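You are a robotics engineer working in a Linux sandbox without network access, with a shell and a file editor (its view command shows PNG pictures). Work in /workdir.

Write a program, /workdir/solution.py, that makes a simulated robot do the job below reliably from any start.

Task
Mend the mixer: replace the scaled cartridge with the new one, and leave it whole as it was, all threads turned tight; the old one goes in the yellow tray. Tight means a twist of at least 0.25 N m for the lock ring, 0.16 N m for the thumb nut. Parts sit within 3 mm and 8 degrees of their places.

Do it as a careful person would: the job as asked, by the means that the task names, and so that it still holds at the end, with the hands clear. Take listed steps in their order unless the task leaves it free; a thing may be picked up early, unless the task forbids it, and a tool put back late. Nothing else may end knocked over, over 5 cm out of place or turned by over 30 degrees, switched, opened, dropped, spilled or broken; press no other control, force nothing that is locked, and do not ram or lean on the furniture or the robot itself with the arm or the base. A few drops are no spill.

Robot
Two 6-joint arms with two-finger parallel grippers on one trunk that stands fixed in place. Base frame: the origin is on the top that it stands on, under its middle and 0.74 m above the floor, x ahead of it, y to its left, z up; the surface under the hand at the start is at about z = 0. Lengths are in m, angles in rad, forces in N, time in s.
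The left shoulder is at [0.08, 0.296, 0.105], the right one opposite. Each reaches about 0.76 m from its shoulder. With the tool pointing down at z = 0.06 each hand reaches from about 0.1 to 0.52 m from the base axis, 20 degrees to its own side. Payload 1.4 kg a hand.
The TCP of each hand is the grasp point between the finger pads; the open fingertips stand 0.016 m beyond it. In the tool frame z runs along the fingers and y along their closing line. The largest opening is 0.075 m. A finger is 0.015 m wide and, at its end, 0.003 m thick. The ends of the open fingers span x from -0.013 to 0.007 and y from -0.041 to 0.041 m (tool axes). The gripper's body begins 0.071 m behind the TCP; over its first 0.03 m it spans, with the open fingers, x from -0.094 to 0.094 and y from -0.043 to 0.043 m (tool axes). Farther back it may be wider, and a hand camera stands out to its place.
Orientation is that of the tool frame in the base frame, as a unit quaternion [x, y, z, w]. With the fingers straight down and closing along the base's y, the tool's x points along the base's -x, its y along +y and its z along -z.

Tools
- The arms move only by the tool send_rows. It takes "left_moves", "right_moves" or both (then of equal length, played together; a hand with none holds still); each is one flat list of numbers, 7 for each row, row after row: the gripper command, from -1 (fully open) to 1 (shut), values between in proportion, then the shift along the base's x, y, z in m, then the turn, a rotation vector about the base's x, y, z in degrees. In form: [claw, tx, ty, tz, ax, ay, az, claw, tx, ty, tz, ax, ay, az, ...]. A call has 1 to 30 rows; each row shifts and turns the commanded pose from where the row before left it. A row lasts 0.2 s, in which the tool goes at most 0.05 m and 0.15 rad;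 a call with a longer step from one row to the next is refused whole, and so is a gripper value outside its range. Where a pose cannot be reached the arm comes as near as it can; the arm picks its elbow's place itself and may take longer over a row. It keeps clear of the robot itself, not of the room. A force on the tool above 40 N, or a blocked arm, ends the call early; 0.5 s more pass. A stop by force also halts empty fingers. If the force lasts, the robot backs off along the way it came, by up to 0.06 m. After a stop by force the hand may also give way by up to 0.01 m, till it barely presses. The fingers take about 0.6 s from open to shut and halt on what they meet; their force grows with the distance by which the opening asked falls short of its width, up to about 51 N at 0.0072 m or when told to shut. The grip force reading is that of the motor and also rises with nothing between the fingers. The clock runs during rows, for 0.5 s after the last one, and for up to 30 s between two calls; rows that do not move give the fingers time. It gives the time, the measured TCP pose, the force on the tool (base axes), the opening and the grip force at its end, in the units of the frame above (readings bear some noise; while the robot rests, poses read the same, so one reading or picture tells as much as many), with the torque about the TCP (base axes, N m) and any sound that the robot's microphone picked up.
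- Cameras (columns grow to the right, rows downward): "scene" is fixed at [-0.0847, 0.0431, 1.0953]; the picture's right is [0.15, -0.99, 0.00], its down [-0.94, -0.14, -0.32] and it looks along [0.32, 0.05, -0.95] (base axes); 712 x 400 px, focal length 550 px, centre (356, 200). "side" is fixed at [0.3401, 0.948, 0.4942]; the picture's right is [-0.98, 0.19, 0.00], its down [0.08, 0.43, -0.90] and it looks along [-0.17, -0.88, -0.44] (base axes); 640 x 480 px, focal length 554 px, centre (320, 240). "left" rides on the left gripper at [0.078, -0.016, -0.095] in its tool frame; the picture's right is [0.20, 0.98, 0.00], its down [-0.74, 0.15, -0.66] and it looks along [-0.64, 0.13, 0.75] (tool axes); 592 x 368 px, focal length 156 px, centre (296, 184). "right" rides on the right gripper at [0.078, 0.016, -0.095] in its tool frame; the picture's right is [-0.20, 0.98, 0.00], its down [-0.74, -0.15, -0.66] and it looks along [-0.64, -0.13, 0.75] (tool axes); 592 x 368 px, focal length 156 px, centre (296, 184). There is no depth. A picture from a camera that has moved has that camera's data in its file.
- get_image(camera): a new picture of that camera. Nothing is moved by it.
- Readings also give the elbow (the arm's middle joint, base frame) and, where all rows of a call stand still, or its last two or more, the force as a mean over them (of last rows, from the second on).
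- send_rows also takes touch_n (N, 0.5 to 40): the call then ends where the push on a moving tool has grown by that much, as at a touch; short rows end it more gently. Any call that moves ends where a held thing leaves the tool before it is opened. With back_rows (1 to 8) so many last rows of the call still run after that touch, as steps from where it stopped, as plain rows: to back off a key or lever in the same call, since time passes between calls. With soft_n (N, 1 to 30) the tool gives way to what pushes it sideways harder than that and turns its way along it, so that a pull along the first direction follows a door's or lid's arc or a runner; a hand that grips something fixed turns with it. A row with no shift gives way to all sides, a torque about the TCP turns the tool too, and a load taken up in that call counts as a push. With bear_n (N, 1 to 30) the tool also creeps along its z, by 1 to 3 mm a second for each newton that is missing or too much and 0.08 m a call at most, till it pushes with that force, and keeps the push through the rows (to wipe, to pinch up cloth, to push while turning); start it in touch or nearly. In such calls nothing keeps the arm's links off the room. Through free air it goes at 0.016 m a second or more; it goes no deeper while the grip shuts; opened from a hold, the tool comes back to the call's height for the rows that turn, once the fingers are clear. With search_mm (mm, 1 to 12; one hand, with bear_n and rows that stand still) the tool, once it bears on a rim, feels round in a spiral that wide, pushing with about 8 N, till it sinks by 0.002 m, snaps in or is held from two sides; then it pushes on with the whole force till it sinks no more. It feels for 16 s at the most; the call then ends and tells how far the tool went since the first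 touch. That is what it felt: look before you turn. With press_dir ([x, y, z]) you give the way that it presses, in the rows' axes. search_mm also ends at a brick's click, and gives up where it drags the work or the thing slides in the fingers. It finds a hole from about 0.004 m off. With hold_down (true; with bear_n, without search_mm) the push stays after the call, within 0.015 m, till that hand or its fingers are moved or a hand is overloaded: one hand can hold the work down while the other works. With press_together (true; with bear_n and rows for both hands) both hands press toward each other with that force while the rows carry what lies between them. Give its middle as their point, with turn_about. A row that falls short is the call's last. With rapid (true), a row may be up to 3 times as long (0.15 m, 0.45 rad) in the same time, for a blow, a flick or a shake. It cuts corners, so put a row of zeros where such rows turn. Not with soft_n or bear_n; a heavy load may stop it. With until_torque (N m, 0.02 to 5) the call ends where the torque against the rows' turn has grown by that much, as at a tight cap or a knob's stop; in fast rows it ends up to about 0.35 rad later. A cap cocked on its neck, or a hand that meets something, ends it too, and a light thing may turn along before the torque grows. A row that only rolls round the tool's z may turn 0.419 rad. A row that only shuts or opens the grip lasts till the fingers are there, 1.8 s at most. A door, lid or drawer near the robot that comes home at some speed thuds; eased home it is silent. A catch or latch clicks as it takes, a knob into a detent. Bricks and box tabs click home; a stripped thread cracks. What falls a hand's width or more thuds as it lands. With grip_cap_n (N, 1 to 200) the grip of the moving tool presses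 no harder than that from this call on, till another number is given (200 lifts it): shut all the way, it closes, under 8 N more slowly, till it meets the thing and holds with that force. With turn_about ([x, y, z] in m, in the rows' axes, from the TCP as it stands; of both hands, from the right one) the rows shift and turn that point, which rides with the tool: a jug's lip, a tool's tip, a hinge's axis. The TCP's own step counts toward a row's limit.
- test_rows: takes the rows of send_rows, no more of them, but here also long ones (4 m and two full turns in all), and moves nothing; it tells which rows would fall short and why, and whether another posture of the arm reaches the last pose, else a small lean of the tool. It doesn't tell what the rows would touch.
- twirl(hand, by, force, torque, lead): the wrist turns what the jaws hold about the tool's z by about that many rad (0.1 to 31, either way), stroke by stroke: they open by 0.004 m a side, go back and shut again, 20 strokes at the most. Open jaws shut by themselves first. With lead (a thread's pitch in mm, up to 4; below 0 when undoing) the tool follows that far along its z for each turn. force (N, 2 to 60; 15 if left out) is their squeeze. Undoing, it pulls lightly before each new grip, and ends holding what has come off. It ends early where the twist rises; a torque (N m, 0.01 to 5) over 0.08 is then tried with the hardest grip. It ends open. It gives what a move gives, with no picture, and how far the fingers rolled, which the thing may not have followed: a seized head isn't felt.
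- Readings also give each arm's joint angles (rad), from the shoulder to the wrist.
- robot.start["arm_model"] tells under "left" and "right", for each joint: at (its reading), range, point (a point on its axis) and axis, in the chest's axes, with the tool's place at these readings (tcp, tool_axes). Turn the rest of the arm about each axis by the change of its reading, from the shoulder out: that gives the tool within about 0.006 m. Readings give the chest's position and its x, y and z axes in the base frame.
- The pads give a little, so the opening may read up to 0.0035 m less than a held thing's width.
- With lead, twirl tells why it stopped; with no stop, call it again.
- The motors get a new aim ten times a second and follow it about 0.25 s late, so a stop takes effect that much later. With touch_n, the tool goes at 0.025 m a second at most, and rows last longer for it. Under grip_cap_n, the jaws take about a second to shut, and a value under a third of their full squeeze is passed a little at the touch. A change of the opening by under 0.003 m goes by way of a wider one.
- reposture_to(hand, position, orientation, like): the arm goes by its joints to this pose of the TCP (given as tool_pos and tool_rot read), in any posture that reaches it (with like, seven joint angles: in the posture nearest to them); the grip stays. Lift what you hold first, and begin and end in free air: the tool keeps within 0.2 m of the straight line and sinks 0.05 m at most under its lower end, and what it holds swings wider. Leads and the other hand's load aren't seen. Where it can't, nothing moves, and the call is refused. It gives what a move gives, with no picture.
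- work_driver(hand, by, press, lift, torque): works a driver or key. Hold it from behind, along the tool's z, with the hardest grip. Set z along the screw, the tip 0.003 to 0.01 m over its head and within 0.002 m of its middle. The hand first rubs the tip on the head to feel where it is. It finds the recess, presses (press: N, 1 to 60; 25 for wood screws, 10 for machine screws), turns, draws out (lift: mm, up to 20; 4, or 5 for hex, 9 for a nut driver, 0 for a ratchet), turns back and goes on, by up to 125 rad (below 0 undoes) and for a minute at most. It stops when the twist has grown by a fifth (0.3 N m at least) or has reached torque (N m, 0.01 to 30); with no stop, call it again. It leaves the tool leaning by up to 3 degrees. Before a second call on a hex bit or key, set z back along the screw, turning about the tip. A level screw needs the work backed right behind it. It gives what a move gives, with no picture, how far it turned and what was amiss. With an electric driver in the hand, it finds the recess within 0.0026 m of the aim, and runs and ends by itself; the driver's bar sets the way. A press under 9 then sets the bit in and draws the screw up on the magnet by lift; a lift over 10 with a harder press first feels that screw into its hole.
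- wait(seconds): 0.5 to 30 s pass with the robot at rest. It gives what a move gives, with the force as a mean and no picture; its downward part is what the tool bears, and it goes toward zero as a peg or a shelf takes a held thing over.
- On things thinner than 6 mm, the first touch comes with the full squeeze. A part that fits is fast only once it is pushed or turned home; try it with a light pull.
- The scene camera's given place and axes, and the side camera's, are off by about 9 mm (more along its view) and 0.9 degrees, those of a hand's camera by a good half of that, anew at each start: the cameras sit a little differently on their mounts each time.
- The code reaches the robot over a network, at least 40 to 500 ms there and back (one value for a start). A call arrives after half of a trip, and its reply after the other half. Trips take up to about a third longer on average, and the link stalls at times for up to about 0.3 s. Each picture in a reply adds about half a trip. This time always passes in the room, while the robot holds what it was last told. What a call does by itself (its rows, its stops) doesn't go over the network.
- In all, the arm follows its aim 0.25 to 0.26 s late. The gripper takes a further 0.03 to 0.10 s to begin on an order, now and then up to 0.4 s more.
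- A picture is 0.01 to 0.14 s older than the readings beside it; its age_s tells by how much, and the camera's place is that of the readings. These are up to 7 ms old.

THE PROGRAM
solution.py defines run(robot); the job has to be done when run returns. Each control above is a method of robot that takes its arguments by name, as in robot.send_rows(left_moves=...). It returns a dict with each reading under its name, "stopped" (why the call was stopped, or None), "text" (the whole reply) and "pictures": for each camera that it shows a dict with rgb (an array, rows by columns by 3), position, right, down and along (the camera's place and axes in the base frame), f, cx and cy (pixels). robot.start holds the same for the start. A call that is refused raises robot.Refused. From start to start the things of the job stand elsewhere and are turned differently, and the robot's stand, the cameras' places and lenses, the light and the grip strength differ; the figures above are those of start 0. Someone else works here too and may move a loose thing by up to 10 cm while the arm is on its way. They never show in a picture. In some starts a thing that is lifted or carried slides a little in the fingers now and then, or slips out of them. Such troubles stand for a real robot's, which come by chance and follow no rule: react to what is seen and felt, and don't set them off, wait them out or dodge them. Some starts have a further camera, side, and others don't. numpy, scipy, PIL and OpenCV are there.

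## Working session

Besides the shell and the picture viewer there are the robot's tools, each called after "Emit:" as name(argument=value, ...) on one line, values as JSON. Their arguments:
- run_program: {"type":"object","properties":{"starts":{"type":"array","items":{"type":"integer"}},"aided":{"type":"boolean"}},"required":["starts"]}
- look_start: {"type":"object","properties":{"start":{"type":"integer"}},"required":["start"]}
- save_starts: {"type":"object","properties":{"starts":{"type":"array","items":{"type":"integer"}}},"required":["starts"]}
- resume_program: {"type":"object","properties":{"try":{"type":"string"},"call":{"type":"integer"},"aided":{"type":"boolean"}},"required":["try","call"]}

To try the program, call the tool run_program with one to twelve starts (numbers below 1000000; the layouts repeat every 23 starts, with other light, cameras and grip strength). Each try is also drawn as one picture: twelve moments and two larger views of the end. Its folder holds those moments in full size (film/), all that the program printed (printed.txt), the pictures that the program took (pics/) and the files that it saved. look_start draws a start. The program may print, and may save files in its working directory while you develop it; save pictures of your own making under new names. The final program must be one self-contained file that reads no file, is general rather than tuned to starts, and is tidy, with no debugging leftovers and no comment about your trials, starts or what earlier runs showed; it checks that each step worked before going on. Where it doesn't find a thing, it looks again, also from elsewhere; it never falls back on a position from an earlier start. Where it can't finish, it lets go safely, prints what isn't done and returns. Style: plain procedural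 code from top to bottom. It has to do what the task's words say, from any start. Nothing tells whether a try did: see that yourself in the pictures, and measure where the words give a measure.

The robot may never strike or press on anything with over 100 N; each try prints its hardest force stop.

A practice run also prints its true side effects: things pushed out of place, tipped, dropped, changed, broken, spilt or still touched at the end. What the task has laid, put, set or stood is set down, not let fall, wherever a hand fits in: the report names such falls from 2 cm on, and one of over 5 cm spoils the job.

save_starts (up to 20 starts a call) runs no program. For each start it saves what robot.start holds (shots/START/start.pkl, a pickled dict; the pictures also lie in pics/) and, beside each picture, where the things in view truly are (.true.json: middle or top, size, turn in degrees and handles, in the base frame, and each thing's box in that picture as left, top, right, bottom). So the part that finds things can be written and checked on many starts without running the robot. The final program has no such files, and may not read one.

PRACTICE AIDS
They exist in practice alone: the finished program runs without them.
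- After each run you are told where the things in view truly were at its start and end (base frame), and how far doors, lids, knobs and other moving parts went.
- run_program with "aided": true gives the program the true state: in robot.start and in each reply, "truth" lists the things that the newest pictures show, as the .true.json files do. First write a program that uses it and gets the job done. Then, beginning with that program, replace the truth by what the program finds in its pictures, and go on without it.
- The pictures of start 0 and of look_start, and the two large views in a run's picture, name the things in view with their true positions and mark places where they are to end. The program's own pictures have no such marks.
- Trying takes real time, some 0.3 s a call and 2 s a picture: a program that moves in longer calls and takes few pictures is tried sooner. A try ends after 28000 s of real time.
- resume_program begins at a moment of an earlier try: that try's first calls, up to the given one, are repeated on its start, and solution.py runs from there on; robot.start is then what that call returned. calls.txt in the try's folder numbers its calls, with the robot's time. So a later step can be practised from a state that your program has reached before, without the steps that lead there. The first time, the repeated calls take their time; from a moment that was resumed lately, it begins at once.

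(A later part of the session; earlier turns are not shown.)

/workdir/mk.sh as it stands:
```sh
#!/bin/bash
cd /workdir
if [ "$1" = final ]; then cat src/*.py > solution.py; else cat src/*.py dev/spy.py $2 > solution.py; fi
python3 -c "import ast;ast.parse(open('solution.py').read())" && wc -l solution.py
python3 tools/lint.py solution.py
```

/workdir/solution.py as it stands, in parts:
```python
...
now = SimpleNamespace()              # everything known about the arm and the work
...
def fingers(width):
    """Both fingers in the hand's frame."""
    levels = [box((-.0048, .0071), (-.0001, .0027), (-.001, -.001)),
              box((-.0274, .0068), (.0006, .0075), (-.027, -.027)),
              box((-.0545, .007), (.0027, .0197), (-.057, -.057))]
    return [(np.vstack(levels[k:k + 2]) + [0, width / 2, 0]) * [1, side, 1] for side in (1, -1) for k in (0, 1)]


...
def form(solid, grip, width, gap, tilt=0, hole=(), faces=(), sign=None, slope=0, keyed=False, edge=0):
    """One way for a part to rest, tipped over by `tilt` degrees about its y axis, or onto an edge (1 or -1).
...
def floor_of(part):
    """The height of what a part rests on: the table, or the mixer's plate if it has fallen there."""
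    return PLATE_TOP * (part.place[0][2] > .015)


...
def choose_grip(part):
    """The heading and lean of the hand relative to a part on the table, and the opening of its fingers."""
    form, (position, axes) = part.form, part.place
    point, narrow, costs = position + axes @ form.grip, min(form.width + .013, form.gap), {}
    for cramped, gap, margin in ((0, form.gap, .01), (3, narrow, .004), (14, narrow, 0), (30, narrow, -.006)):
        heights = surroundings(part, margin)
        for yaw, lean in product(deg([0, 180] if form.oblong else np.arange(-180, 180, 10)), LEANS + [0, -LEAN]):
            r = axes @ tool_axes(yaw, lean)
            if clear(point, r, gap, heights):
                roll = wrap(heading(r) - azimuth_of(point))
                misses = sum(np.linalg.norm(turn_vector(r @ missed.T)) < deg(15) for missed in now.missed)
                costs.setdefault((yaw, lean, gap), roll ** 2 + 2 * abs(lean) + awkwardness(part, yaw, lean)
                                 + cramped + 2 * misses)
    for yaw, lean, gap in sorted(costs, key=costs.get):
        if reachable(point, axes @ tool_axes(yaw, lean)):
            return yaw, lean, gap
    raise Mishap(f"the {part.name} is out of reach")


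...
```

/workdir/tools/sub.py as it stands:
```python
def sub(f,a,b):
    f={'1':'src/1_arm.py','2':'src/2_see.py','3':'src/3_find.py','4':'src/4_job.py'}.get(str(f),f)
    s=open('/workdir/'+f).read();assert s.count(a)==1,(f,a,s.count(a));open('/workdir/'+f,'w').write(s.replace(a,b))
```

```bash
cd /workdir && cat dev/spy.py; cat tools/L.py; grep -n -i "FORCED\|Mishap\|stopped\|choose_grip" runs/046_start2099/trace.txt | head -60
```

```text
# ---- development logger
import copy, functools, pickle, traceback, time as _time
_LOG, _T, _DEPTH = [], {}, [0]
_NAMES = {"old cartridge": "scaled cartridge", "handle": "mixer handle"}
_CENTRE = {"old cartridge": [-.00135, 0, .043], "new cartridge": [-.00135, 0, .043], "lock ring": [0, 0, .008], "limit collar": [0, 0, .0045],
           "cover dome": [0, 0, .0165], "handle": [-.032, 0, .01], "thumb nut": [0, 0, .008]}
_mm = lambda v: str(np.round(np.array(v, float) * 1000, 1).tolist()).replace(" ", "")
_idx = lambda part: [f is part.form for f in part.forms].index(True)


def _state():
    s = {k: v for k, v in vars(now).items() if k not in ("robot", "reading", "heard", "fitted", "held")}
    s["fitted"] = [p.name for p in now.fitted]
    s["held"] = now.held and dict(vars(now.held), part=now.held.part.name)
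    return copy.deepcopy((s, {p.name: (_idx(p), p.place) for p in PARTS}))


def _restore(state):
    s, parts = copy.deepcopy(state)
    by = {p.name: p for p in PARTS}
    for name, (k, place) in parts.items(): by[name].form, by[name].place = by[name].forms[k], place
    s["fitted"] = [by[n] for n in s["fitted"]]
    s["held"] = s["held"] and SimpleNamespace(**dict(s["held"], part=by[s["held"]["part"]]))
    vars(now).update(s)


class _Spy:
    def __init__(self, robot):
        self._r, self.start, self.Refused, self.n = robot, robot.start, robot.Refused, 0
        for t in robot.start.get("truth", []): _T[t["name"]] = t

    def __getattr__(self, name):
        def call(**kw):
            before = _state()
            stack = [f.name for f in traceback.extract_stack()[:-1] if f.name in globals() and not f.name.startswith("_")]
            try: r = getattr(self._r, name)(**kw)
            except self.Refused as e:
                _say("REFUSED", name, stack[-4:], e); raise
            self.n += 1
            d = {k: v for k, v in r.items() if k != "pictures"}
            d.update(n=self.n, call=name, kw=kw, before=before, stack=stack)
            for cam, p in r.get("pictures", {}).items():
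                d["picture"] = {**p, "rgb": cv2.imencode(".png", np.asarray(p["rgb"]))[1].tobytes()}
            _LOG.append(d)
            for t in r.get("truth", []): _T[t["name"]] = dict(t, n=self.n)
            extra = [l for l in r["text"].split("\n") if l and not l.startswith(("stops so far", "t:", "left_", "right_", "chest", "left joints", "right joints"))]
            if name == "send_rows" and (extra or r["stopped"]) or r.get("stopped"): _say("!!", stack[-4:], r["stopped"], str(extra)[:300])
            return r
        return call


def _say(*a):
    with open("trace.txt", "a") as f:
        print("%4d %s" % (getattr(getattr(now, "robot", None), "n", 0), " " * _DEPTH[0]), *a, file=f)


def _true(part):
    return _T.get(_NAMES.get(part.name, part.name))


def _middle(part, form):
    axes = turn(form.tilt * np.array([form.edge, not form.edge, 0]))
    whole = np.vstack(part.forms[0].solid if form.tilt == 0 or part not in (OLD, NEW) else [BARREL] + NECK + SPINDLE)
    return axes @ _CENTRE[part.name] - UP * (whole @ axes.T)[:, 2].min()


def _err(part, position, axes, form=None):
    t = _true(part)
    if not t: return "-"
    form = form or part.form
    c = position + axes @ _middle(part, form)
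    m = _T.get("_m")
    if m is not None and apart(c, mixer()[0]) < .05: c = c - mixer()[0] + m
    return "true-est %s yaw %.0f tilt %s age %d" % (_mm((t["centre"] - c) @ spin(heading(hand()[1]))), np.degrees(wrap(deg(t["yaw"] + 90) - heading(axes))) * form.keyed, t["tilt"], now.robot.n - t.get("n", 0))


def _held():
    return ("HELD " + _err(now.held.part, *held_pose())) if now.held else ""


def _wrap(name, after=None, enter=False):
    f = globals()[name]

    @functools.wraps(f)
    def _g(*a, **k):
        if enter:
            _say(name, getattr(a[0], "name", "") if a else "", "t=%.0f" % now.reading["t"] if hasattr(now, "reading") else ""); _DEPTH[0] += 1
        try: r = f(*a, **k)
        except Stuck as e:
            if not hasattr(e, "said"): e.said = True; _say("RAISE", type(e).__name__, e)
            raise
        finally: _DEPTH[0] -= enter
        if after: _say(name, after(r, *a))
        return r
    globals()[name] = _g


def _rel():
    return _mm((hand()[0] - mixer()[0]) @ spin(heading(hand()[1])))


def _fit(r):
    if not r: return "none"
    part = next(p for p in PARTS if any(f is r.form for f in p.forms))
    return "%s/%.0f n=%d share %.2f score %.2f x %s size %.3f %s" % (part.name, np.degrees(r.form.tilt), getattr(r, "count", 0), getattr(r, "share", 0), getattr(r, "score", 0), _mm(r.x[:3]), r.x[4], _err(part, *resting(r.form, r.x[:3], r.x[3]), r.form))


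def _where(part):
    t = _true(part)
    return "%s %s yaw %s tilt %s age %d" % (part.name, t["centre"], t["yaw"], t["tilt"], now.robot.n - t.get("n", 0)) if t else ""


_F = {}
_fo = fit_outline
def fit_outline(*a):
    _F["f"] = _fo(*a); return _F["f"]
for _n in ("remove", "put_on", "park", "discard", "fetch", "take", "lower_into_place", "screw_down", "find_mixer", "finds_slot", "recover", "stand_up", "tumble", "lay_flat", "straighten", "withdraw"):
    if _n in globals(): _wrap(_n, enter=True)
_wrap("calibrate_camera", lambda r: "%s %s share %.2f" % (r, _mm(now.mount), _F["f"].share))
_wrap("locate", lambda r, *a: "%s%d %.2f hand %s play %s %s" % ("" if r else "FAILED ", _F["f"].count, _F["f"].share, _rel(), np.round(now.estimate[LASTING:] * 1000).astype(int).tolist(), _held()))
_wrap("find_mixer", lambda r: _mm(now.estimate[:LASTING]))
_wrap("search", lambda r, *a: ("PLATE " if a[3] else "") + _fit(r) + ("" if r or a[3] else " " + _where(a[0])))
_cmp, _SC = compare, []
def compare(*a):
    r = _cmp(*a); _SC.append(r.score); return r
_rec = recognise
def recognise(part, forms, views, near):
    del _SC[:]; r = _rec(part, forms, views, near)
    if len(views) > 1 or len(forms) > 1: _say("recognise", len(views), np.round(_SC, 2).tolist(), _fit(r))
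    return r
_wrap("track", lambda r, *a: _fit(r))
_wrap("inspect", lambda r, *a: _fit(r))
_wrap("feel_table", lambda r, fit, *a: "z %.1f lowest %.1f %s" % (1000 * fit.x[2], 1000 * (np.vstack(fingers(opening())) @ hand()[1].T + hand()[0])[:, 2].min(), _fit(fit)))
_wrap("hold", lambda r, *a: "%s %s" % (_mm(now.held.position), _held()))
_wrap("bearing", lambda r, *a: "%.0f blue %.2f true %s" % (np.degrees(r[0]), r[1], [float(np.degrees(wrap(deg(_T[k]["yaw"] + 90))).round()) for k in ("new cartridge", "mixer handle") if k in _T]))
_wrap("choose_grip", lambda r, part: "%s roll %.0f" % (np.degrees(r[:2]).round().tolist() + [r[2]], np.degrees(wrap(heading(part.place[1]) + r[0] - azimuth_of(part.place[0])))))
_wrap("close_on", lambda r, part, *a: "%s w %.4f f %.0f hand %s" % (r, opening(), now.reading["left_gripper_force"], _rel() if apart(hand()[0], mixer()[0]) < .05 else _mm(hand()[0])))
_wrap("press_down", lambda r, *a: "%s z %.1f F %s %s" % (r, 1000 * held_pose()[0][2] if now.held else 1000 * hand()[0][2], now.reading["left_ft_force"], _held()))
_wrap("comes_off", lambda r: "%s %s" % (r, _where(_T["_last"]) if "_last" in _T else ""))
_wrap("is_seated", lambda r, part: "%s %s" % (r, _where(part)))
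_wrap("let_go", lambda r, *a: _where(_T["_last"]) if "_last" in _T else "")
_wrap("free_spot", lambda r, *a: _mm(r))
_wrap("see_tray", lambda r: "%s true %s" % (r and _mm(now.tray[0]), _T.get("scrap tray", {}).get("centre")))
_wrap("screw_down", lambda r, part: "Tz %s" % [d["left_ft_torque"][2] for d in _LOG if d["stack"][-3:-1] == ["screw_down", "follow"] and d["before"][0]["fitted"][-1] == part.name])
_persist = persist
def persist(step, part):
    _T["_last"] = part; return _persist(step, part)
_run = run
def run(robot):
    spy = _Spy(robot)
    if "thumb nut" in _T: _T["_m"] = at_height(_T["thumb nut"]["centre"], 0).round(2)
    t0 = _time.time()
    try: _run(spy)
    except Exception: print(traceback.format_exc()[-900:])
    finally:
        _say("end t=%.0f real %.0f cpu %.0f est %s" % (now.reading["t"], _time.time() - t0, _time.process_time(), _mm(now.estimate[:LASTING])))
        pickle.dump(dict(start={k: v for k, v in robot.start.items() if k != "pictures"}, log=_LOG, end=_state()), open("log.pkl", "wb"))
"""exec(open('tools/L.py').read()); L=load('024_start6'); pic=at(L,n) restores state before call n"""
import glob,pickle,copy,sys,os
for _f in sorted(glob.glob('/workdir/src/*.py')):exec(open(_f).read())
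np.set_printoptions(precision=4,suppress=True,linewidth=200)
def load(name):
    d=pickle.load(open(f'/workdir/runs/{name}/log.pkl','rb'));d['name']=name
    d['by']={c['n']:c for c in d['log']};return d
def truth(L,n):
    T={t['name']:t for t in L['start'].get('truth',[])}
    for c in L['log'][:n]:
        for t in c.get('truth',[]):T[t['name']]=t
    return T
def raw(c):return cv2.imdecode(np.frombuffer(c['picture']['rgb'],np.uint8),1)
def picture_of(c):
    p=c['picture'];return SimpleNamespace(rgb=balanced(raw(c)),f=p['f'],centre=np.array([p['cx'],p['cy']])-.5)
def at(L,n,after=False):
    global take_picture
    c=L['by'][n]
    st,parts=copy.deepcopy((L['by'][n+1]['before'] if n+1 in L['by'] else L['end']) if after else c['before'])
    by={p.name:p for p in PARTS}
    if isinstance(parts,dict):
        for name,(k,place) in parts.items():by[name].form,by[name].place=by[name].forms[k],place
        st['fitted']=[by[n_] for n_ in st['fitted']]
        st['held']=st['held'] and SimpleNamespace(**dict(st['held'],part=by[st['held']['part']]))
    else:
        for p in parts:by[p.name].place=p.place;by[p.name].form=by[p.name].forms[0]
        st['fitted']=[by[p.name] for p in st['fitted']]
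        if st.get('held'):st['held'].part=by[st['held'].part.name]
        st['tray']=None;st['tray_lean']=LEAN
    vars(now).clear();now.missed=[];now.decoys=[];vars(now).update(st)
    rd=[d for d in L['log'][:n-(not after)] if 'left_tool_pos' in d]
    now.reading=rd[-1] if rd else L['start']
    if 'picture' in c:
        pic=picture_of(c);take_picture=lambda:pic;return pic
def pics(L,*words):return [c['n'] for c in L['log'] if 'picture' in c and all(w in c['stack'] for w in words)]
def draw(c,shapes=(),view=None,zoom=2,crop=None,text=''):
    im=cv2.resize(raw(c)[...,::-1],None,fx=zoom,fy=zoom,interpolation=cv2.INTER_CUBIC)
    for k,sh in enumerate(shapes):
        for piece in sh:
            px=(project(view,in_front(view,piece))+.5)*zoom-.5
            if len(px):cv2.polylines(im,[cv2.convexHull(np.round(px*16).astype(np.int32))],True,[(0,0,255),(255,0,255),(0,255,255),(255,255,0)][k%4],1,cv2.LINE_AA,4)
    if crop:x,y,w,h=[int(v*zoom) for v in crop];x=max(0,x);y=max(0,y);im=im[y:y+h,x:x+w]
    im=im.copy();cv2.putText(im,f"{c['n']} {text}",(4,16),0,.5,(255,255,255),1);return im
def mont(ims,cols,path):
    h=max(i.shape[0] for i in ims);w=max(i.shape[1] for i in ims);rows=-(-len(ims)//cols);o=np.zeros((rows*h,cols*w,3),np.uint8)
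    for k,i in enumerate(ims):o[k//cols*h:k//cols*h+i.shape[0],k%cols*w:k%cols*w+i.shape[1]]=i
    cv2.imwrite(path,o)
def calls(L,a,b):
    for c in L['log'][a-1:b]:
        at(L,c['n'],True);T={t['name']:(t.get('centre'),t.get('yaw'),t.get('tilt')) for t in c.get('truth',[])}
        print(c['n'],'/'.join(c['stack'][2:-1])[-50:],c['call'][:4],len(c['kw'].get('left_moves',[]))//7,(hand()[0]*1000).round(1),'w',c.get('left_gripper_width'),c.get('left_gripper_force'),'F',c.get('left_ft_force'),c.get('left_ft_torque'),c.get('stopped') or '',[l for l in c['text'].split('\n') if 'heard' in l],*[T.get(k) for k in WATCH])
WATCH=[]
def mcalls(L,a,b,name):
    """hand/held relative to the mixer axis (world axes), mm"""
    m=np.round([t for t in L['start']['truth'] if t['name']=='cover dome'][0]['centre'],2)*[1,1,0]
    for c in L['log'][a-1:b]:
        at(L,c['n'],True);t=truth(L,c['n'])[name];p=held_pose()[0] if now.held else hand()[0]
        print(c['n'],'/'.join(c['stack'][3:-1])[-34:].ljust(34),'est',((p-mixer()[0])*1000).round(1),'true',((t['centre']-m)*1000).round(),t['yaw'],t['tilt'],'aim-q',((now.aim-now.q)*1000).round().astype(int),'F',c.get('left_ft_force'),c.get('left_ft_torque',[0,0,''])[2],[l for l in c['text'].split('\n') if 'heard' in l] or '')
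105: 254   FORCED DROP lock ring [4.2,-54.1,117.8]
107: 255   RAISE Mishap 255 the lock ring was dropped
127: 282     choose_grip [30.0, 13.0, 0.06] roll 69
129: 286     !! ['take', 'go', 'follow', 'send'] stopped in row 9 (left hand): the force on the tool passed its limit at 41 N (the readings are from after the stop); the commanded pose is now the measured one ['stopped in row 9 (left hand): the force on the tool passed its limit at 41 N (the readings are from after the stop); the commanded pose is now the measured one']
```

```bash
cd /workdir && cat src/2_see.py
```

```text
# ---------------------------------------------------------------- shapes
# A shape is a list of convex pieces, each given by points on it.

def lathe(*profile, count=40):
    a = np.arange(count) * 2 * np.pi / count
    return np.vstack([np.c_[r * np.cos(a), r * np.sin(a), np.full(count, z)] for r, z in profile])


def box(xs, ys, zs, rounding=0):
    corners = np.array([[x, y, z] for x in np.add(xs, [rounding, -rounding])
                        for y in np.add(ys, [rounding, -rounding]) for z in np.add(zs, [rounding, -rounding])])
    if not rounding:
        return corners
    ball = lathe(*[(np.cos(e), np.sin(e)) for e in np.linspace(-np.pi / 2, np.pi / 2, 13)], count=16)
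    return (corners[:, None] + rounding * ball).reshape(-1, 3)


def placed(shape, position, axes):
    return [piece @ axes.T + position for piece in shape]


def top(shape):
    return np.vstack(shape)[:, 2].max()


def middle_of(shape):
    return (np.vstack(shape).min(0) + np.vstack(shape).max(0)) / 2


def fingers(width):
    """Both fingers in the hand's frame."""
    levels = [box((-.0048, .0071), (-.0001, .0027), (-.001, -.001)),
              box((-.0274, .0068), (.0006, .0075), (-.027, -.027)),
              box((-.0545, .007), (.0027, .0197), (-.057, -.057))]
    return [(np.vstack(levels[k:k + 2]) + [0, width / 2, 0]) * [1, side, 1] for side in (1, -1) for k in (0, 1)]


PAD = np.array([0, 0, .004])         # the fingertips, from the middle of a grip
PALM = box((-.058, .04), (-.094, .094), (-.13, -.078))
CAMERA_PLACE = np.array([.078, -.016, -.1091])
CAMERA_AXES = turn(deg([-34.335, -27.945, 74.696]))
MID_TABLE = [box((0, .7), (-.25, .72), (0, 0))]
TRUNK = [lathe((.065, 0), (.065, .03), (.05, .13), count=12), lathe((.04, 0), (.04, 1), count=12)]
ARM_BASE = [box((-.05, .05), (-.114, .114), (0, .02)), lathe((.08, 0), (.08, .15), count=12)]

# The mixer, from the foot of its axis, with the spout along -x.
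PLATE_TOP = .0228
PLATE = box((-.0498, .0552), (-.085, .085), (.0008, PLATE_TOP), .0074)
ON_PLATE = [lathe((.030, .018), (.028, .093), (.022, .104)), box((-.1, 0), (-.014, .014), (.05, .082)),
            box((-.013, .013), (-.108, -.088), (0, .004)), box((-.013, .013), (.088, .108), (0, .004))]

# Its parts, each from the foot of its own axis.
BARREL = lathe((.0173, 0), (.0173, .035))
LUG = box((-.02, -.016), (-.002, .002), (.028, .035))
NECK = [lathe((.0129, .035), (.0129, .0403)), lathe((.0097, .04), (.0097, .0563))]
SPINDLE = [box((-.0044, .0044), (-.0044, .0044), (.0563, .0678)), lathe((.0026, .06), (.0026, .0843), count=16)]
CARTRIDGE = [BARREL, LUG] + NECK + SPINDLE
RING_SHAPE, RING_HOLE = [lathe((.0239, 0), (.0239, .0146), (.0226, .016))], [lathe((.0125, .015))]
COLLAR_SHAPE, COLLAR_HOLE = [lathe((.0147, 0), (.0147, .009))], [lathe((.007, .0045))]
DOME_SHAPE, DOME_HOLE = [lathe((.0265, 0), (.0265, .0185), (.0195, .033))], [lathe((.0105, .033))]
HANDLE_SHAPE = [lathe((.016, 0), (.016, .02)), box((-.08, 0), (-.011, .011), (.013, .02))]
DOTS = [lathe((.0029, .02), count=16) + [-.0682, side, 0] for side in (-.004, .004)]
NUT_SHAPE = [lathe((.0122, 0), (.0122, .0137), (.0107, .016))]
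TRAY = [box((-.065, .065), (-.05, .05), (.007, .025))]
DROOP = deg(4)                       # of the handle without its nut


def form(solid, grip, width, gap, tilt=0, hole=(), faces=(), sign=None, slope=0, keyed=False, edge=0):
    """One way for a part to rest, tipped over by `tilt` degrees about its y axis, or onto an edge (1 or -1).

    grip: where the fingertips go; width: what they then read; gap: how far they open for it;
    faces: outlines that pictures show well, with their colours; sign: a spot that tells this form
    from a like one, with the mix of the channels in which it stands out."""
    axes = turn(deg(tilt) * np.array([edge, not edge, 0]))
    lift = -UP * (np.vstack(solid) @ axes.T)[:, 2].min()
    oblong = tilt % 180 > 0 or solid is HANDLE_SHAPE
    return SimpleNamespace(solid=placed(solid, lift, axes), hole=placed(hole, lift, axes), faces=faces, sign=sign,
                           grip=axes @ grip + lift - PAD * bool(tilt), width=width, gap=gap, tilt=deg(tilt),
                           slope=deg(slope), edge=edge, oblong=oblong, keyed=keyed or oblong)


def describe(name, seat, entry, colour, forms, mark=None, thread=None):
    """seat: the part's height in the mixer; entry: the height at which it must be well centred;
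    colour: what all of it passes for; mark: the colour to look out for."""
    return SimpleNamespace(name=name, seat=seat, entry=entry, colour=colour, forms=forms, mark=mark or colour,
                           thread=thread)


OLD, NEW = (describe(name, .070, .110, "any", [
    form(CARTRIDGE, (0, 0, .046), .0187, .04, faces=[(CARTRIDGE, "any"), (SPINDLE, "yellow")], keyed=True),
    form([BARREL] + NECK + SPINDLE, (0, 0, .022), .035, .06, 90)], mark)
    for name, mark in (("old cartridge", "tan"), ("new cartridge", "blue")))
RING = describe("lock ring", .093, .119, "tan", [
    form(RING_SHAPE, (0, 0, .006), .047, .07, 0, RING_HOLE, [(RING_SHAPE, "yellow")]),
    *(form(RING_SHAPE, (0, 0, .008), .047, .07, tilt, RING_HOLE) for tilt in (90, 180))], "yellow",
    thread=SimpleNamespace(angle=deg(1080), length=.005, swing=deg(80), clutch=22, snug=.14, tight=.48))
COLLAR = describe("limit collar", .112, .131, "any", [
    form(COLLAR_SHAPE, (0, 0, .003), .0285, .05, 0, COLLAR_HOLE, [(COLLAR_SHAPE, "reddish")]),
    form(COLLAR_SHAPE, (0, 0, .0045), .0285, .05, 90, COLLAR_HOLE)], "red")
DOME = describe("cover dome", .092, .116, "chrome", [
    form(DOME_SHAPE, (0, 0, .006), .0525, .075, 0, DOME_HOLE, [([lathe((.0193, .033))], "chrome")]),
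    *(form(DOME_SHAPE, (0, 0, .013), .0525, .075, tilt, DOME_HOLE) for tilt in (90, 116, 180))])
HANDLE = describe("handle", .126, .162, "chrome", [
    form(HANDLE_SHAPE, (-.028, 0, .009), .0215, .045, slope=11, sign=(DOTS[0].mean(0), [0, -1.3, 1]),
         faces=[([lathe((.0162, .0197)), box((-.0787, 0), (-.0104, .0104), (.017, .019))], "chrome"),
                (DOTS[:1], "blue"), (DOTS[1:], "red")]),
    form(HANDLE_SHAPE, (-.032, 0, .015), .0215, .045, 180),
    *(form(HANDLE_SHAPE, (0, .009 * edge, .01), .0195, .04, 90, slope=4, edge=edge) for edge in (1, -1))])
NUT = describe("thumb nut", .146, .162, "chrome", [
    form(NUT_SHAPE, (0, 0, .006), .024, .045, faces=[([lathe((.0122, .0137), (.0107, .016))], "chrome")]),
    form(NUT_SHAPE, (0, 0, .008), .024, .045, 90),
    form(NUT_SHAPE, (0, 0, .008), .024, .045, 180, sign=(UP * .016, [-.5, 0, 0]))],
    thread=SimpleNamespace(angle=deg(1400), length=.004, swing=deg(55), clutch=28, snug=.1, tight=.35))
PARTS = [OLD, NEW, RING, COLLAR, DOME, HANDLE, NUT]


def mixer(estimate=None):
    x, y, yaw = (now.estimate if estimate is None else estimate)[8:LASTING]
    return np.array([x, y, 0]), spin(yaw)


def on_plate(estimate=None):
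    fitted = [piece + UP * part.seat for part in now.fitted for piece in part.form.solid]
    return placed(ON_PLATE + fitted, *mixer(estimate))


def in_hand():
    """All that rides on the hand, in its frame."""
    held = placed(now.held.part.form.solid, now.held.position, now.held.axes) if now.held else []
    return fingers(opening()) + [PALM] + held


# ---------------------------------------------------------------- colours
# Pictures are divided by the table's colour, which takes out exposure and colour cast.

def hues(rgb):
    r, g, b = np.moveaxis(np.log(np.maximum(rgb, 0) + .1), -1, 0)
    return r - g, b - g, rgb[..., 1]


def balanced(rgb):
    rgb = np.asarray(rgb, np.float32)
    small = cv2.blur(rgb, (5, 5))[::4, ::4].reshape(-1, 3)
    greenness = small[:, 1] / (small[:, 0] + 15)
    table = np.median(small[greenness >= np.percentile(greenness, 85)], axis=0)
    table = np.median(small[coloured(small / table, "table")], axis=0)
    return rgb / table


def coloured(rgb, colour):
    red, blue, light = hues(rgb)
    if colour == "table":
        return (np.abs(red) < .13) & (np.abs(blue) < .2)
    if colour == "any":
        return ~coloured(rgb, "table")
    if colour == "white":
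        return (red > .1) & (red < .5) & (blue > .03) & (blue < .45) & (light > 1.15)
    if colour == "dark":
        return (red > .05) & (light < .85)
    if colour == "tan":
        return (red > .2) & (blue < .1)
    if colour == "chrome":
        return (red > .13) & (red < .7) & (blue > -.35)
    if colour == "reddish":
        return red > .13
    if colour == "red":
        return (red > .65) & (red + blue > .35)
    if colour == "blue":
        return (blue > .4) & (blue - red > .4)
    return (blue < -.4) & (red > .1) & (red + blue < .35)


def edge_strength(slope, colour):
    """How strongly a change of the channels speaks for leaving the colour."""
    if colour in ("any", "chrome", "reddish", "red"):
        return np.linalg.norm(slope, axis=-1)
    return slope @ {"white": [-.5, 0, -.5], "dark": [.3, .6, .1], "blue": [0, .7, -.7],
                    "yellow": [-.6, 0, .6]}[colour]


# ---------------------------------------------------------------- cameras

def take_picture():
    picture = now.robot.get_image(camera="left")["pictures"]["left"]
    return SimpleNamespace(rgb=balanced(picture["rgb"]), f=picture["f"],
                           centre=np.array([picture["cx"], picture["cy"]]) - .5)


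def view_from(picture, position, axes, hidden, mount=None):
    """A picture with the camera's place for a pose of the hand, and the shapes that block its view."""
    mount = now.mount if mount is None else mount
    return SimpleNamespace(rgb=picture.rgb, f=picture.f, centre=picture.centre,
                           position=position + axes @ (CAMERA_PLACE + mount[:3]),
                           axes=axes @ turn(mount[3:]) @ CAMERA_AXES, hidden=hidden)


def look(hidden=()):
    return view_from(take_picture(), *hand(), placed(in_hand(), *hand()) + list(hidden))


def blinkered(view, shape):
    """The view without what a shape covers."""
    return SimpleNamespace(**{**vars(view), "hidden": view.hidden + shape})


def repainted(view, mask):
    """The view with some pixels given the table's colour."""
    return SimpleNamespace(**{**vars(view), "rgb": np.where(mask[..., None], np.float32(1), view.rgb)})


def project(view, points):
    local = (points - view.position) @ view.axes
    return view.f * local[..., :2] / np.maximum(local[..., 2:], 1e-3) + view.centre


def in_front(view, piece):
    """A convex piece without what lies behind the camera."""
    depth = ((piece - view.position) @ view.axes[:, 2:]) - .01
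    ahead = depth[:, 0] > 0
    share = depth[ahead, None] / (depth[ahead, None] - depth[~ahead])
    return np.vstack([piece[ahead], (piece[ahead, None] * (1 - share) + piece[~ahead] * share).reshape(-1, 3)])


def cover(view, shape, margin=0):
    """Mask of the pixels that a shape covers."""
    mask = np.zeros(view.rgb.shape[:2], np.uint8)
    for piece in shape:
        pixels = np.round(project(view, in_front(view, piece)) * 8).astype(np.int32)
        if len(pixels):
            cv2.fillConvexPoly(mask, cv2.convexHull(pixels), 1, shift=3)
    return cv2.dilate(mask, disc(margin))


def sample(image, pixels, method=cv2.INTER_LINEAR):
    pixels = np.atleast_3d(pixels.T).T.astype(np.float32)
    return cv2.remap(image, pixels[..., 0], pixels[..., 1], method)


# ---------------------------------------------------------------- maps of the table

CELL = .002
GRID = np.stack(np.meshgrid(np.arange(-.2, .75, CELL), np.arange(-.4, .95, CELL), [0.], indexing="ij"), -1)[:, :, 0]


def cells(points):
    """The row and column of GRID under points."""
    index = np.round((points - GRID[0, 0])[..., :2] / CELL).astype(int)
    return tuple(np.moveaxis(np.clip(index, 0, np.subtract(GRID.shape[:2], 1)), -1, 0))


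def distances(point):
    return np.linalg.norm((GRID - point)[..., :2], axis=2)


def disc(radius):
    return cv2.getStructuringElement(cv2.MORPH_ELLIPSE, (2 * radius + 1,) * 2)


def colour_map(view, colour, points):
    """For each of the points: 1 if the picture shows the colour there, 0 if not, and 0.5 if it is not seen."""
    mask = (coloured(view.rgb, colour) - .5) * (cover(view, view.hidden, 2) == 0)
    return sample(mask.astype(np.float32), project(view, points)) + .5


def relief(shape):
    """The height of a shape over each cell of GRID, and -1 beside it."""
    heights = np.full(GRID.shape[:2], -1, np.float32)
    for piece in sorted(shape, key=lambda piece: piece[:, 2].max()):
        corners = np.column_stack(cells(piece)[::-1]).astype(np.int32)
        cv2.fillConvexPoly(heights, cv2.convexHull(corners), float(piece[:, 2].max()))
    return heights


def likeness(own, foreign, shape):
    """For each cell, how well one map is filled under the shape and the other empty around it (up to 1)."""
    half = int(np.abs(np.vstack(shape)[:, :2]).max() / CELL) + 9
    inside = np.uint8(relief(placed(shape, GRID[half, half], np.eye(3)))[:2 * half + 1, :2 * half + 1] > -1)
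    around = cv2.dilate(inside, disc(7)) - cv2.dilate(inside, disc(3))
    return cv2.filter2D(own, -1, inside / inside.sum()) - cv2.filter2D(foreign, -1, around / around.sum())


def peaks(scores, count):
    """The best few (score, place on the table, index of the map) in several maps of scores."""
    best, which = np.max(scores, 0), np.argmax(scores, 0)
    for _ in range(count):
        cell = np.unravel_index(best.argmax(), best.shape)
        yield best[cell], GRID[cell], which[cell]
        cv2.circle(best, (int(cell[1]), int(cell[0])), 10, -9, -1)


# ---------------------------------------------------------------- comparing forms with pictures
# Both are drawn with 1 mm cells on the level plane through the part's middle.

FINE = .001


def resting(form, position, yaw):
    """The pose of a part that rests on the table; the handle tips onto its lever."""
    return position + UP * form.solid[0][:, 0].max() * np.sin(form.slope), spin(yaw) @ turn([0, -form.slope, 0])


def shadow(shape, eye, half):
    """What a shape around the origin covers of the plane, seen from an eye."""
    mask = np.zeros((2 * half + 1,) * 2, np.float32)
    for piece in filter(len, shape):
        spots = (eye + (piece - eye) * eye[2] / (eye[2] - piece[:, 2:]))[:, 1::-1] / FINE + half
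        cv2.fillConvexPoly(mask, cv2.convexHull(np.int32(spots * 8)), 1, shift=3)
    return mask


def bright_side(piece, eye, mouth):
    """Chrome looks like the table where it mirrors it. This is the rest of a piece, with its open end."""
    hull, sight = ConvexHull(piece), -eye / np.linalg.norm(eye)
    normals = hull.equations[:, :3]
    facing = normals @ sight
    bright = (sight[2] - 2 * facing * normals[:, 2] > -.15) | (normals @ mouth > .99)
    return piece[np.unique(hull.simplices[bright & (facing < 0)])]


def portrait(part, form, eye, position, axes, half):
    """Where a part shows its colour, and the area around it in which nothing else should."""
    shape = shown = placed(form.solid, position, axes)
    if part.colour == "chrome":
        mouth = axes @ turn([0, form.tilt, 0]) @ -UP * bool(form.hole)
        shown = [bright_side(piece, eye, mouth) for piece in shape]
    return (shadow(shown, eye, half) * (1 - shadow(placed(form.hole, position, axes), eye, half)),
            cv2.dilate(shadow(shape, eye, half), disc(12)))


def sign_shown(form, view, position, axes):
    """How much the form's telling spot stands out from what lies around it."""
    spot, mix = form.sign
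    rings = lathe(*[(radius, 0) for radius in (.001, .002, .003, .005, .007)], count=12) + spot
    values = (sample(view.rgb, project(view, rings @ axes.T + position)) @ mix).reshape(5, 12)
    return values[:5 if form.oblong else 3].max() - np.median(values[3:])


def compare(part, form, views, near, reach=40):
    """Find the place and turn near a point at which a form agrees best with some pictures (score: up to 1)."""
    lift, tipped = resting(form, np.zeros(3), 0)
    middle = middle_of(placed(form.solid, lift, tipped))
    half = int(1.3 * np.linalg.norm(np.vstack(form.solid) - middle, axis=1).max() / FINE) + 12
    centre, steps = near + UP * middle[2], np.arange(-half - reach, half + reach + 1) * FINE
    patch = centre + np.stack(np.meshgrid(steps, steps, [0.], indexing="ij"), -1)[:, :, 0]
    maps = [cv2.morphologyEx(colour_map(view, part.colour, patch), cv2.MORPH_CLOSE, disc(3)) ** 2 for view in views]
    options = []
    for yaw in deg(np.arange(0, 360, 10)) if form.oblong else [0]:
        scores, places = [], []
        for view, seen in zip(views, maps):
            shown, around = portrait(part, form, view.position - centre, spin(yaw) @ (lift - middle),
                                     spin(yaw) @ tipped, half)
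            overlap = 2 * cv2.matchTemplate(seen, shown, cv2.TM_CCORR)
            _, score, _, (j, i) = cv2.minMaxLoc(overlap / (shown.sum() + cv2.matchTemplate(seen, around, cv2.TM_CCORR)))
            places.append(centre + FINE * np.array([i - reach, j - reach, 0]) - spin(yaw) @ middle)
            scores.append(score)
        options.append((np.mean(scores), yaw, places))
    score, yaw, places = max(options, key=lambda option: option[0])
    if form.sign:
        contrast = np.mean([sign_shown(form, view, *resting(form, place, yaw)) for view, place in zip(views, places)])
        score += np.clip(.3 * (contrast - .35), -.05, .05)
    return SimpleNamespace(form=form, score=score, x=np.r_[np.mean(places, 0), yaw, 0],
                           covariance=np.diag([.01, .01, .004, .15 if form.oblong else 1e-4, .015]) ** 2)


def recognise(part, forms, views, near):
    """The best fit of these forms. On the plate, where they look more alike, upright wins a close call."""
    fits = [compare(part, form, views, near) for form in forms]
    return max(fits, key=lambda fit: fit.score + .05 * (near[2] > 0 and not fit.form.tilt))


# ---------------------------------------------------------------- fitting outlines

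def outline(view, shape):
    """Visible spots on a shape's outline: each lies between two of its points and has a normal."""
    height, width = view.rgb.shape[:2]
    pixels = [project(view, piece) for piece in shape]
    hulls = [cv2.convexHull(p.astype(np.float32), returnPoints=False)[:, 0] for p in pixels]
    sides = [np.roll(p[h], -1, 0) - p[h] for p, h in zip(pixels, hulls)]
    lengths = [np.linalg.norm(s, axis=1) + 1e-9 for s in sides]
    normals = [np.c_[s[:, 1], -s[:, 0]] / n[:, None] for s, n in zip(sides, lengths)]
    mask, spots, first = cover(view, view.hidden, 2), [], 0
    for k, hull in enumerate(hulls):
        along = np.r_[0, np.cumsum(lengths[k])]
        marks = np.arange(1e-10, along[-1], max(1.7, along[-1] / 400))
        side = np.searchsorted(along, marks) - 1
        i, j, n = hull[side], np.roll(hull, -1)[side], normals[k][side]
        blend = ((marks - along[side]) / lengths[k][side])[:, None]
        at = project(view, shape[k][i] * (1 - blend) + shape[k][j] * blend)
        shown = (at > 4).all(1) & (at < [width - 5, height - 5]).all(1)
        shown &= sample(mask, at, cv2.INTER_NEAREST)[0] == 0
        for other in set(range(len(shape))) - {k}:
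            reach = (pixels[other][hulls[other]] * normals[other]).sum(1)
            shown &= ((at + n) @ normals[other].T - reach).max(1) > .7
        spots.append([v[shown] for v in (i + first, j + first, blend, n, at)])
        first += len(shape[k])
    return [np.concatenate(column) for column in zip(*spots)]


def match_outline(view, shape, colour, reach):
    """Pair the spots of the outline with edges of the colour up to `reach` pixels from them."""
    i, j, blend, normal, at = outline(view, shape)
    if not len(i):
        return (i, j, blend, normal, at), 0
    steps = np.arange(-reach - 3, reach + 3.01, .25)
    pixels = at[:, None] + steps[:, None] * normal[:, None]
    tangent = np.c_[-normal[:, 1], normal[:, 0]][:, None]
    rgb = sum(sample(view.rgb, pixels + side * tangent, cv2.INTER_CUBIC) for side in (-.7, 0, .7)) / 3
    fall = edge_strength(4 * gaussian_filter1d(rgb, 2., axis=1, order=1), colour)
    inside = coloured(rgb, colour)
    edge = (fall >= np.roll(fall, 1, 1)) & (fall > np.roll(fall, -1, 1)) & np.roll(inside, 7, 1)
    edge &= np.roll(coloured(rgb, "table") if colour == "white" else ~inside | (colour == "dark"), -10, 1)
    strength = (fall * edge)[:, 12:-12]
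    best, rows = strength.argmax(1) + 12, np.arange(len(i))
    before, peak, after = fall[rows, best - 1], fall[rows, best], fall[rows, best + 1]
    offset = steps[best] + .125 * (before - after) / np.minimum(before - 2 * peak + after, -1e-6)
    found = strength.max(1) > .035
    return [v[found] for v in (i, j, blend, normal, at + offset[:, None] * normal)], len(i)


def misfit(view, shape, pairs):
    i, j, blend, normal, edge = pairs
    points = np.vstack(shape)
    return ((project(view, points[i] * (1 - blend) + points[j] * blend) - edge) * normal).sum(1)


def fit_outline(scene, start, covariance, reaches):
    """Adjust the numbers x until shapes fit their pictures; scene(x) lists (view, shape, colour).

    Gives x, its covariance, and the number and share of the visible spots that fit."""
    x, weight = start, np.linalg.inv(np.linalg.cholesky(covariance))
    for reach in reaches:
        matches = [match_outline(*seen, reach) for seen in scene(x)]

        def misfits(x):
            return np.concatenate([misfit(view, shape, m[0]) for (view, shape, _), m in zip(scene(x), matches)])

        def residuals(x):
            r = misfits(x) / (.3 + .15 * reach)
            return np.r_[1.5 * np.sign(r) * np.sqrt(np.log1p(r * r)), weight @ (x - start)]

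        result = least_squares(residuals, x, x_scale=.01, ftol=1e-4)
        x = result.x
    count = int((np.abs(misfits(x)) < 1).sum())
    return SimpleNamespace(x=x, covariance=np.linalg.inv(result.jac.T @ result.jac),
                           count=count, share=count / max(sum(m[1] for m in matches), 1))
```

```bash
cd /workdir && sed -n 105,150p runs/046_start2099/trace.txt | cut -c1-220; cat t8.py 2>/dev/null || cat tools/t8.py; for f in runs/046_start*/trace.txt; do echo $f; grep -A22 "FORCED" $f | grep "FORCED\|choose_grip\|close_on\|!!" | cut -c1-140; done
```

```text
 254   FORCED DROP lock ring [4.2,-54.1,117.8]
 255   !! ['take_off', 'grip', 'follow', 'send'] None ['heard: thud']
 255   RAISE Mishap 255 the lock ring was dropped
 255  recover lock ring t=501
 258   let_go lock ring [0.312, 0.083, 0.03] yaw -114.0 tilt 0 age 0
 262   locate 133 0.85 hand [1.1,-0.9,134.3] play [1, 0, 0, 0, 0, -1] 
 264   locate 138 0.86 hand [-0.2,-0.7,104.5] play [2, -1, -1, 0, -1, 1] 
 266   locate 138 0.86 hand [0.9,0.4,104.3] play [1, 0, 0, 0, -1, 0] 
 268   close_on False w 0.0409 f 52 hand [-1.0,-1.4,103.9]
 271   let_go lock ring [0.312, 0.083, 0.03] yaw -114.0 tilt 0 age 0
 271   stand_up lock ring t=520
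 275    search none lock ring [0.312, 0.083, 0.03] yaw -114.0 tilt 0 age 0
 275    recognise 1 [0.76, 0.72, 0.7] lock ring/0 n=0 share 0.00 score 0.76 x [330.0,81.0,22.8] size 0.000 true-est [-15.1,-9.9,-0.8] yaw -0 tilt 0 age 0
 275    recognise 1 [0.75, 0.69, 0.69] lock ring/0 n=0 share 0.00 score 0.75 x [330.0,81.0,22.8] size 0.000 true-est [-15.1,-9.9,-0.8] yaw -0 tilt 0 age 0
 275    recognise 1 [0.76, 0.74, 0.7] lock ring/0 n=0 share 0.00 score 0.76 x [330.0,81.0,22.8] size 0.000 true-est [-15.1,-9.9,-0.8] yaw -0 tilt 0 age 0
 275    search PLATE lock ring/0 n=0 share 0.00 score 0.76 x [330.0,81.0,22.8] size 0.000 true-est [-15.1,-9.9,-0.8] yaw -0 tilt 0 age 0
 282    recognise 3 [0.91, 0.78, 0.87] lock ring/0 n=0 share 0.00 score 0.91 x [329.3,79.7,22.8] size 0.000 true-est [-9.9,14.6,-0.8] yaw -0 tilt 0 age 0
 282    track lock ring/0 n=38 share 0.70 score 0.00 x [331.2,79.8,19.1] size -0.014 true-est [-11.3,15.9,2.9] yaw -0 tilt 0 age 0
 282    track lock ring/0 n=42 share 0.70 score 0.00 x [331.5,79.8,19.0] size -0.013 true-est [-11.5,16.1,3.0] yaw -0 tilt 0 age 0
 282    track lock ring/0 n=75 share 0.83 score 0.00 x [332.6,80.0,18.2] size -0.009 true-est [-12.5,16.7,3.8] yaw -0 tilt 0 age 0
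 282    inspect lock ring/0 n=75 share 0.83 score 0.00 x [332.6,80.0,18.2] size -0.009 true-est [-12.5,16.7,3.8] yaw -0 tilt 0 age 0
 282    take lock ring t=535
 282     choose_grip [30.0, 13.0, 0.06] roll 69
 285     track lock ring/0 n=58 share 0.69 score 0.00 x [329.0,80.5,17.7] size -0.003 true-est [-13.4,10.7,4.3] yaw -0 tilt 0 age 0
 286     !! ['take', 'go', 'follow', 'send'] stopped in row 9 (left hand): the force on the tool passed its limit at 41 N (the readings are from after the stop); the commanded pose is now the measured one ['stopped in ro
 295     press_down True z 30.6 F [0.2, -2.7, 8.9] 
 296     feel_table z 26.6 lowest 29.2 lock ring/0 n=58 share 0.69 score 0.00 x [323.8,77.0,26.6] size -0.054 true-est [-7.2,11.1,-4.6] yaw -0 tilt 0 age 0
 300     track lock ring/0 n=71 share 0.80 score 0.00 x [324.6,75.4,26.7] size -0.052 true-est [-7.1,12.9,-4.7] yaw -0 tilt 0 age 0
 301     close_on True w 0.0471 f 52 hand [325.5,76.4,32.2]
 301     hold [2.5,-0.0,5.0] HELD true-est [-8.5,12.1,-4.7] yaw -0 tilt 1 age 0
 302    park lock ring t=565
 305  end t=572 real 748 cpu 22 est [10.4,-5.1,-69.7,-4.4,41.2,-4.8,-10.9,-0.4,306.8,146.9,9.8]
"""map of feasible grips on the plate: python3 tools/t8.py RUN PART"""
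exec(open('/workdir/tools/L.py').read())
def clear2(position, axes, gap, heights, hw):
    edges = [piece[:8] + (piece[8:] - piece[:8]) * t for piece in fingers(gap) for t in np.linspace(0, 1, 6)]
    body = np.mgrid[-.1:.1:11j, -hw:hw:7j, -.15:-.085:3j].reshape(3, -1).T
    points = np.vstack(edges + [body]) @ axes.T + position
    return np.all(points[:, 2] > heights[cells(points)])
L=load(sys.argv[1]);at(L,pics(L,'find','recover')[0]);now.tray=None
for p in PARTS:p.place=None
order=[OLD,RING,COLLAR,DOME,HANDLE,NUT]
for pn in sys.argv[2:]:
  part=globals()[pn];part.form=part.forms[0];R=np.linalg.norm(part.form.solid[0][:,:2],axis=1).max()
  for label,fit_,hw,leans in (('now',order[:order.index(part)],.06,(13,21,29,37,0,-13)),('45',order[:order.index(part)],.05,(13,21,29,37,45,0,-13)),('bare',[],.05,(13,21,29,37,45,0,-13))):
    now.fitted=fit_;part.place=(mixer()[0]+UP*PLATE_TOP,np.eye(3))
    narrow=min(part.form.width+.013,part.form.gap)
    H=[(c,g,surroundings(part,m)) for c,g,m in (('#',part.form.gap,.01),('+',narrow,.004),('o',narrow,0),('-',narrow,-.006))]
    print(pn,label)
    for dx in np.arange(.045,-.046,-.015):
        row=''
        for dy in np.arange(.075,-.076,-.01):
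            if np.hypot(dx,dy)<.03+R: row+=' ';continue
            point=mixer()[0]+[dx,dy,PLATE_TOP]+part.form.grip
            row+=next((c for c,g,h in H if any(clear2(point,tool_axes(y,deg(l)),g,h,hw) and reachable(point,tool_axes(y,deg(l))) for l in leans for y in azimuth_of(point)+deg(np.arange(-120,121,10)))),'.')
        print('   ',row)
runs/046_start2092/trace.txt
 476   FORCED DROP limit collar [20.5,-51.0,90.8]
 490   close_on False w 0.0187 f 59 hand [0.2,0.4,115.5]
runs/046_start2093/trace.txt
 127   FORCED DROP thumb nut [25.3,-37.7,110.5]
 141   close_on False w 0.0001 f 39 hand [0.3,-0.9,157.0]
 154   close_on False w 0.0000 f 39 hand [0.9,-0.2,159.0]
 303   FORCED DROP lock ring [-6.9,57.7,109.8]
 314   close_on False w 0.0406 f 51 hand [0.7,0.3,104.5]
 331     choose_grip [-80.0, 37.0, 0.07] roll -64
 332     !! ['take', 'swivel', 'follow', 'send'] None ['the left forearm leant on something, up to 10 N']
runs/046_start2094/trace.txt
 173   FORCED DROP cover dome [-28.3,55.6,99.9]
 181    choose_grip [180.0, 37.0, 0.075] roll 60
 366   FORCED DROP old cartridge [-30.3,-55.4,87.4]
 374    choose_grip [180.0, 0.0, 0.06] roll 54
 379     choose_grip [180.0, 0.0, 0.06] roll 54
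 392     close_on True w 0.0335 f 52 hand [263.5,-10.4,12.9]
 612   FORCED DROP new cartridge [16.4,51.5,90.3]
 626   close_on False w 0.0001 f 40 hand [0.0,1.1,115.7]
runs/046_start2095/trace.txt
 129   FORCED DROP thumb nut [3.0,-56.1,118.8]
 142   close_on False w 0.0000 f 42 hand [-1.4,0.2,159.0]
 156     choose_grip [80.0, 37.0, 0.037] roll 99
runs/046_start2096/trace.txt
 127   FORCED DROP thumb nut [12.8,42.4,129.3]
 128   !! ['take_off', 'grip', 'follow', 'send'] None ['heard: thud']
 141   close_on False w 0.0038 f 53 hand [1.0,-0.5,155.7]
 155     choose_grip [-110.0, 37.0, 0.037] roll -85
runs/046_start2097/trace.txt
 611   FORCED DROP cover dome [27.7,53.7,110.3]
 626     choose_grip [180.0, 37.0, 0.0655] roll -77
 640     close_on False w 0.0460 f 14 hand [-41.3,27.5,53.9]
 641     !! ['let_go', 'relax', 'settle', 'reposture'] stopped (left hand): the held thing left the tool; the commanded pose is now the meas
runs/046_start2098/trace.txt
 237   FORCED DROP lock ring [-30.9,55.7,100.5]
 255     choose_grip [-80.0, 37.0, 0.07] roll -52
runs/046_start2099/trace.txt
 254   FORCED DROP lock ring [4.2,-54.1,117.8]
 255   !! ['take_off', 'grip', 'follow', 'send'] None ['heard: thud']
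 268   close_on False w 0.0409 f 52 hand [-1.0,-1.4,103.9]
 282     choose_grip [30.0, 13.0, 0.06] roll 69
runs/046_start2100/trace.txt
 127   FORCED DROP thumb nut [-31.1,-33.2,159.6]
 128   !! ['take_off', 'grip', 'follow', 'send'] None ['heard: thud']
 140   close_on False w 0.0040 f 59 hand [0.2,-0.2,155.5]
runs/046_start2101/trace.txt
 128   FORCED DROP thumb nut [-9.8,55.6,109.5]
 139   close_on False w 0.0042 f 55 hand [0.5,1.3,155.9]
 153     choose_grip [-70.0, 37.0, 0.037] roll -61
runs/046_start2102/trace.txt
 127   FORCED DROP thumb nut [-36.2,47.8,108.7]
 140   close_on False w 0.0041 f 58 hand [0.2,-0.4,156.0]
 155   close_on False w 0.0042 f 59 hand [0.6,-0.3,155.4]
runs/046_start2103/trace.txt
 151   FORCED DROP handle [-4.5,52.7,128.8]
 152   !! ['take_off', 'grip', 'follow', 'send'] None ['heard: thud']
 166   close_on False w 0.0001 f 37 hand [-28.4,0.4,133.4]
```

```bash
cd /workdir && python3 - <<'E'
exec(open('tools/sub.py').read())
sub(3,'''    """The heading and lean of the hand relative to a part on the table, and the opening of its fingers."""
''','''    """The heading and lean of the hand relative to a loose part, and the opening of its fingers.

    On the plate, the most cramped grips have to wait until the mixer is bare."""
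''')
sub(3,'''    for cramped, gap, margin in ((0, form.gap, .01), (3, narrow, .004), (14, narrow, 0), (30, narrow, -.006)):
''','''    levels = (0, form.gap, .01), (3, narrow, .004), (14, narrow, 0), (30, narrow, -.006)
    for cramped, gap, margin in levels[:2] if floor_of(part) and now.fitted else levels:
''')
E
./mk.sh final && awk 'length>120' solution.py | head; cp solution.py final_v48.py; rm -rf src_v48; cp -r src src_v48
```

```text
1651 solution.py
undefined: [] unused: []
```

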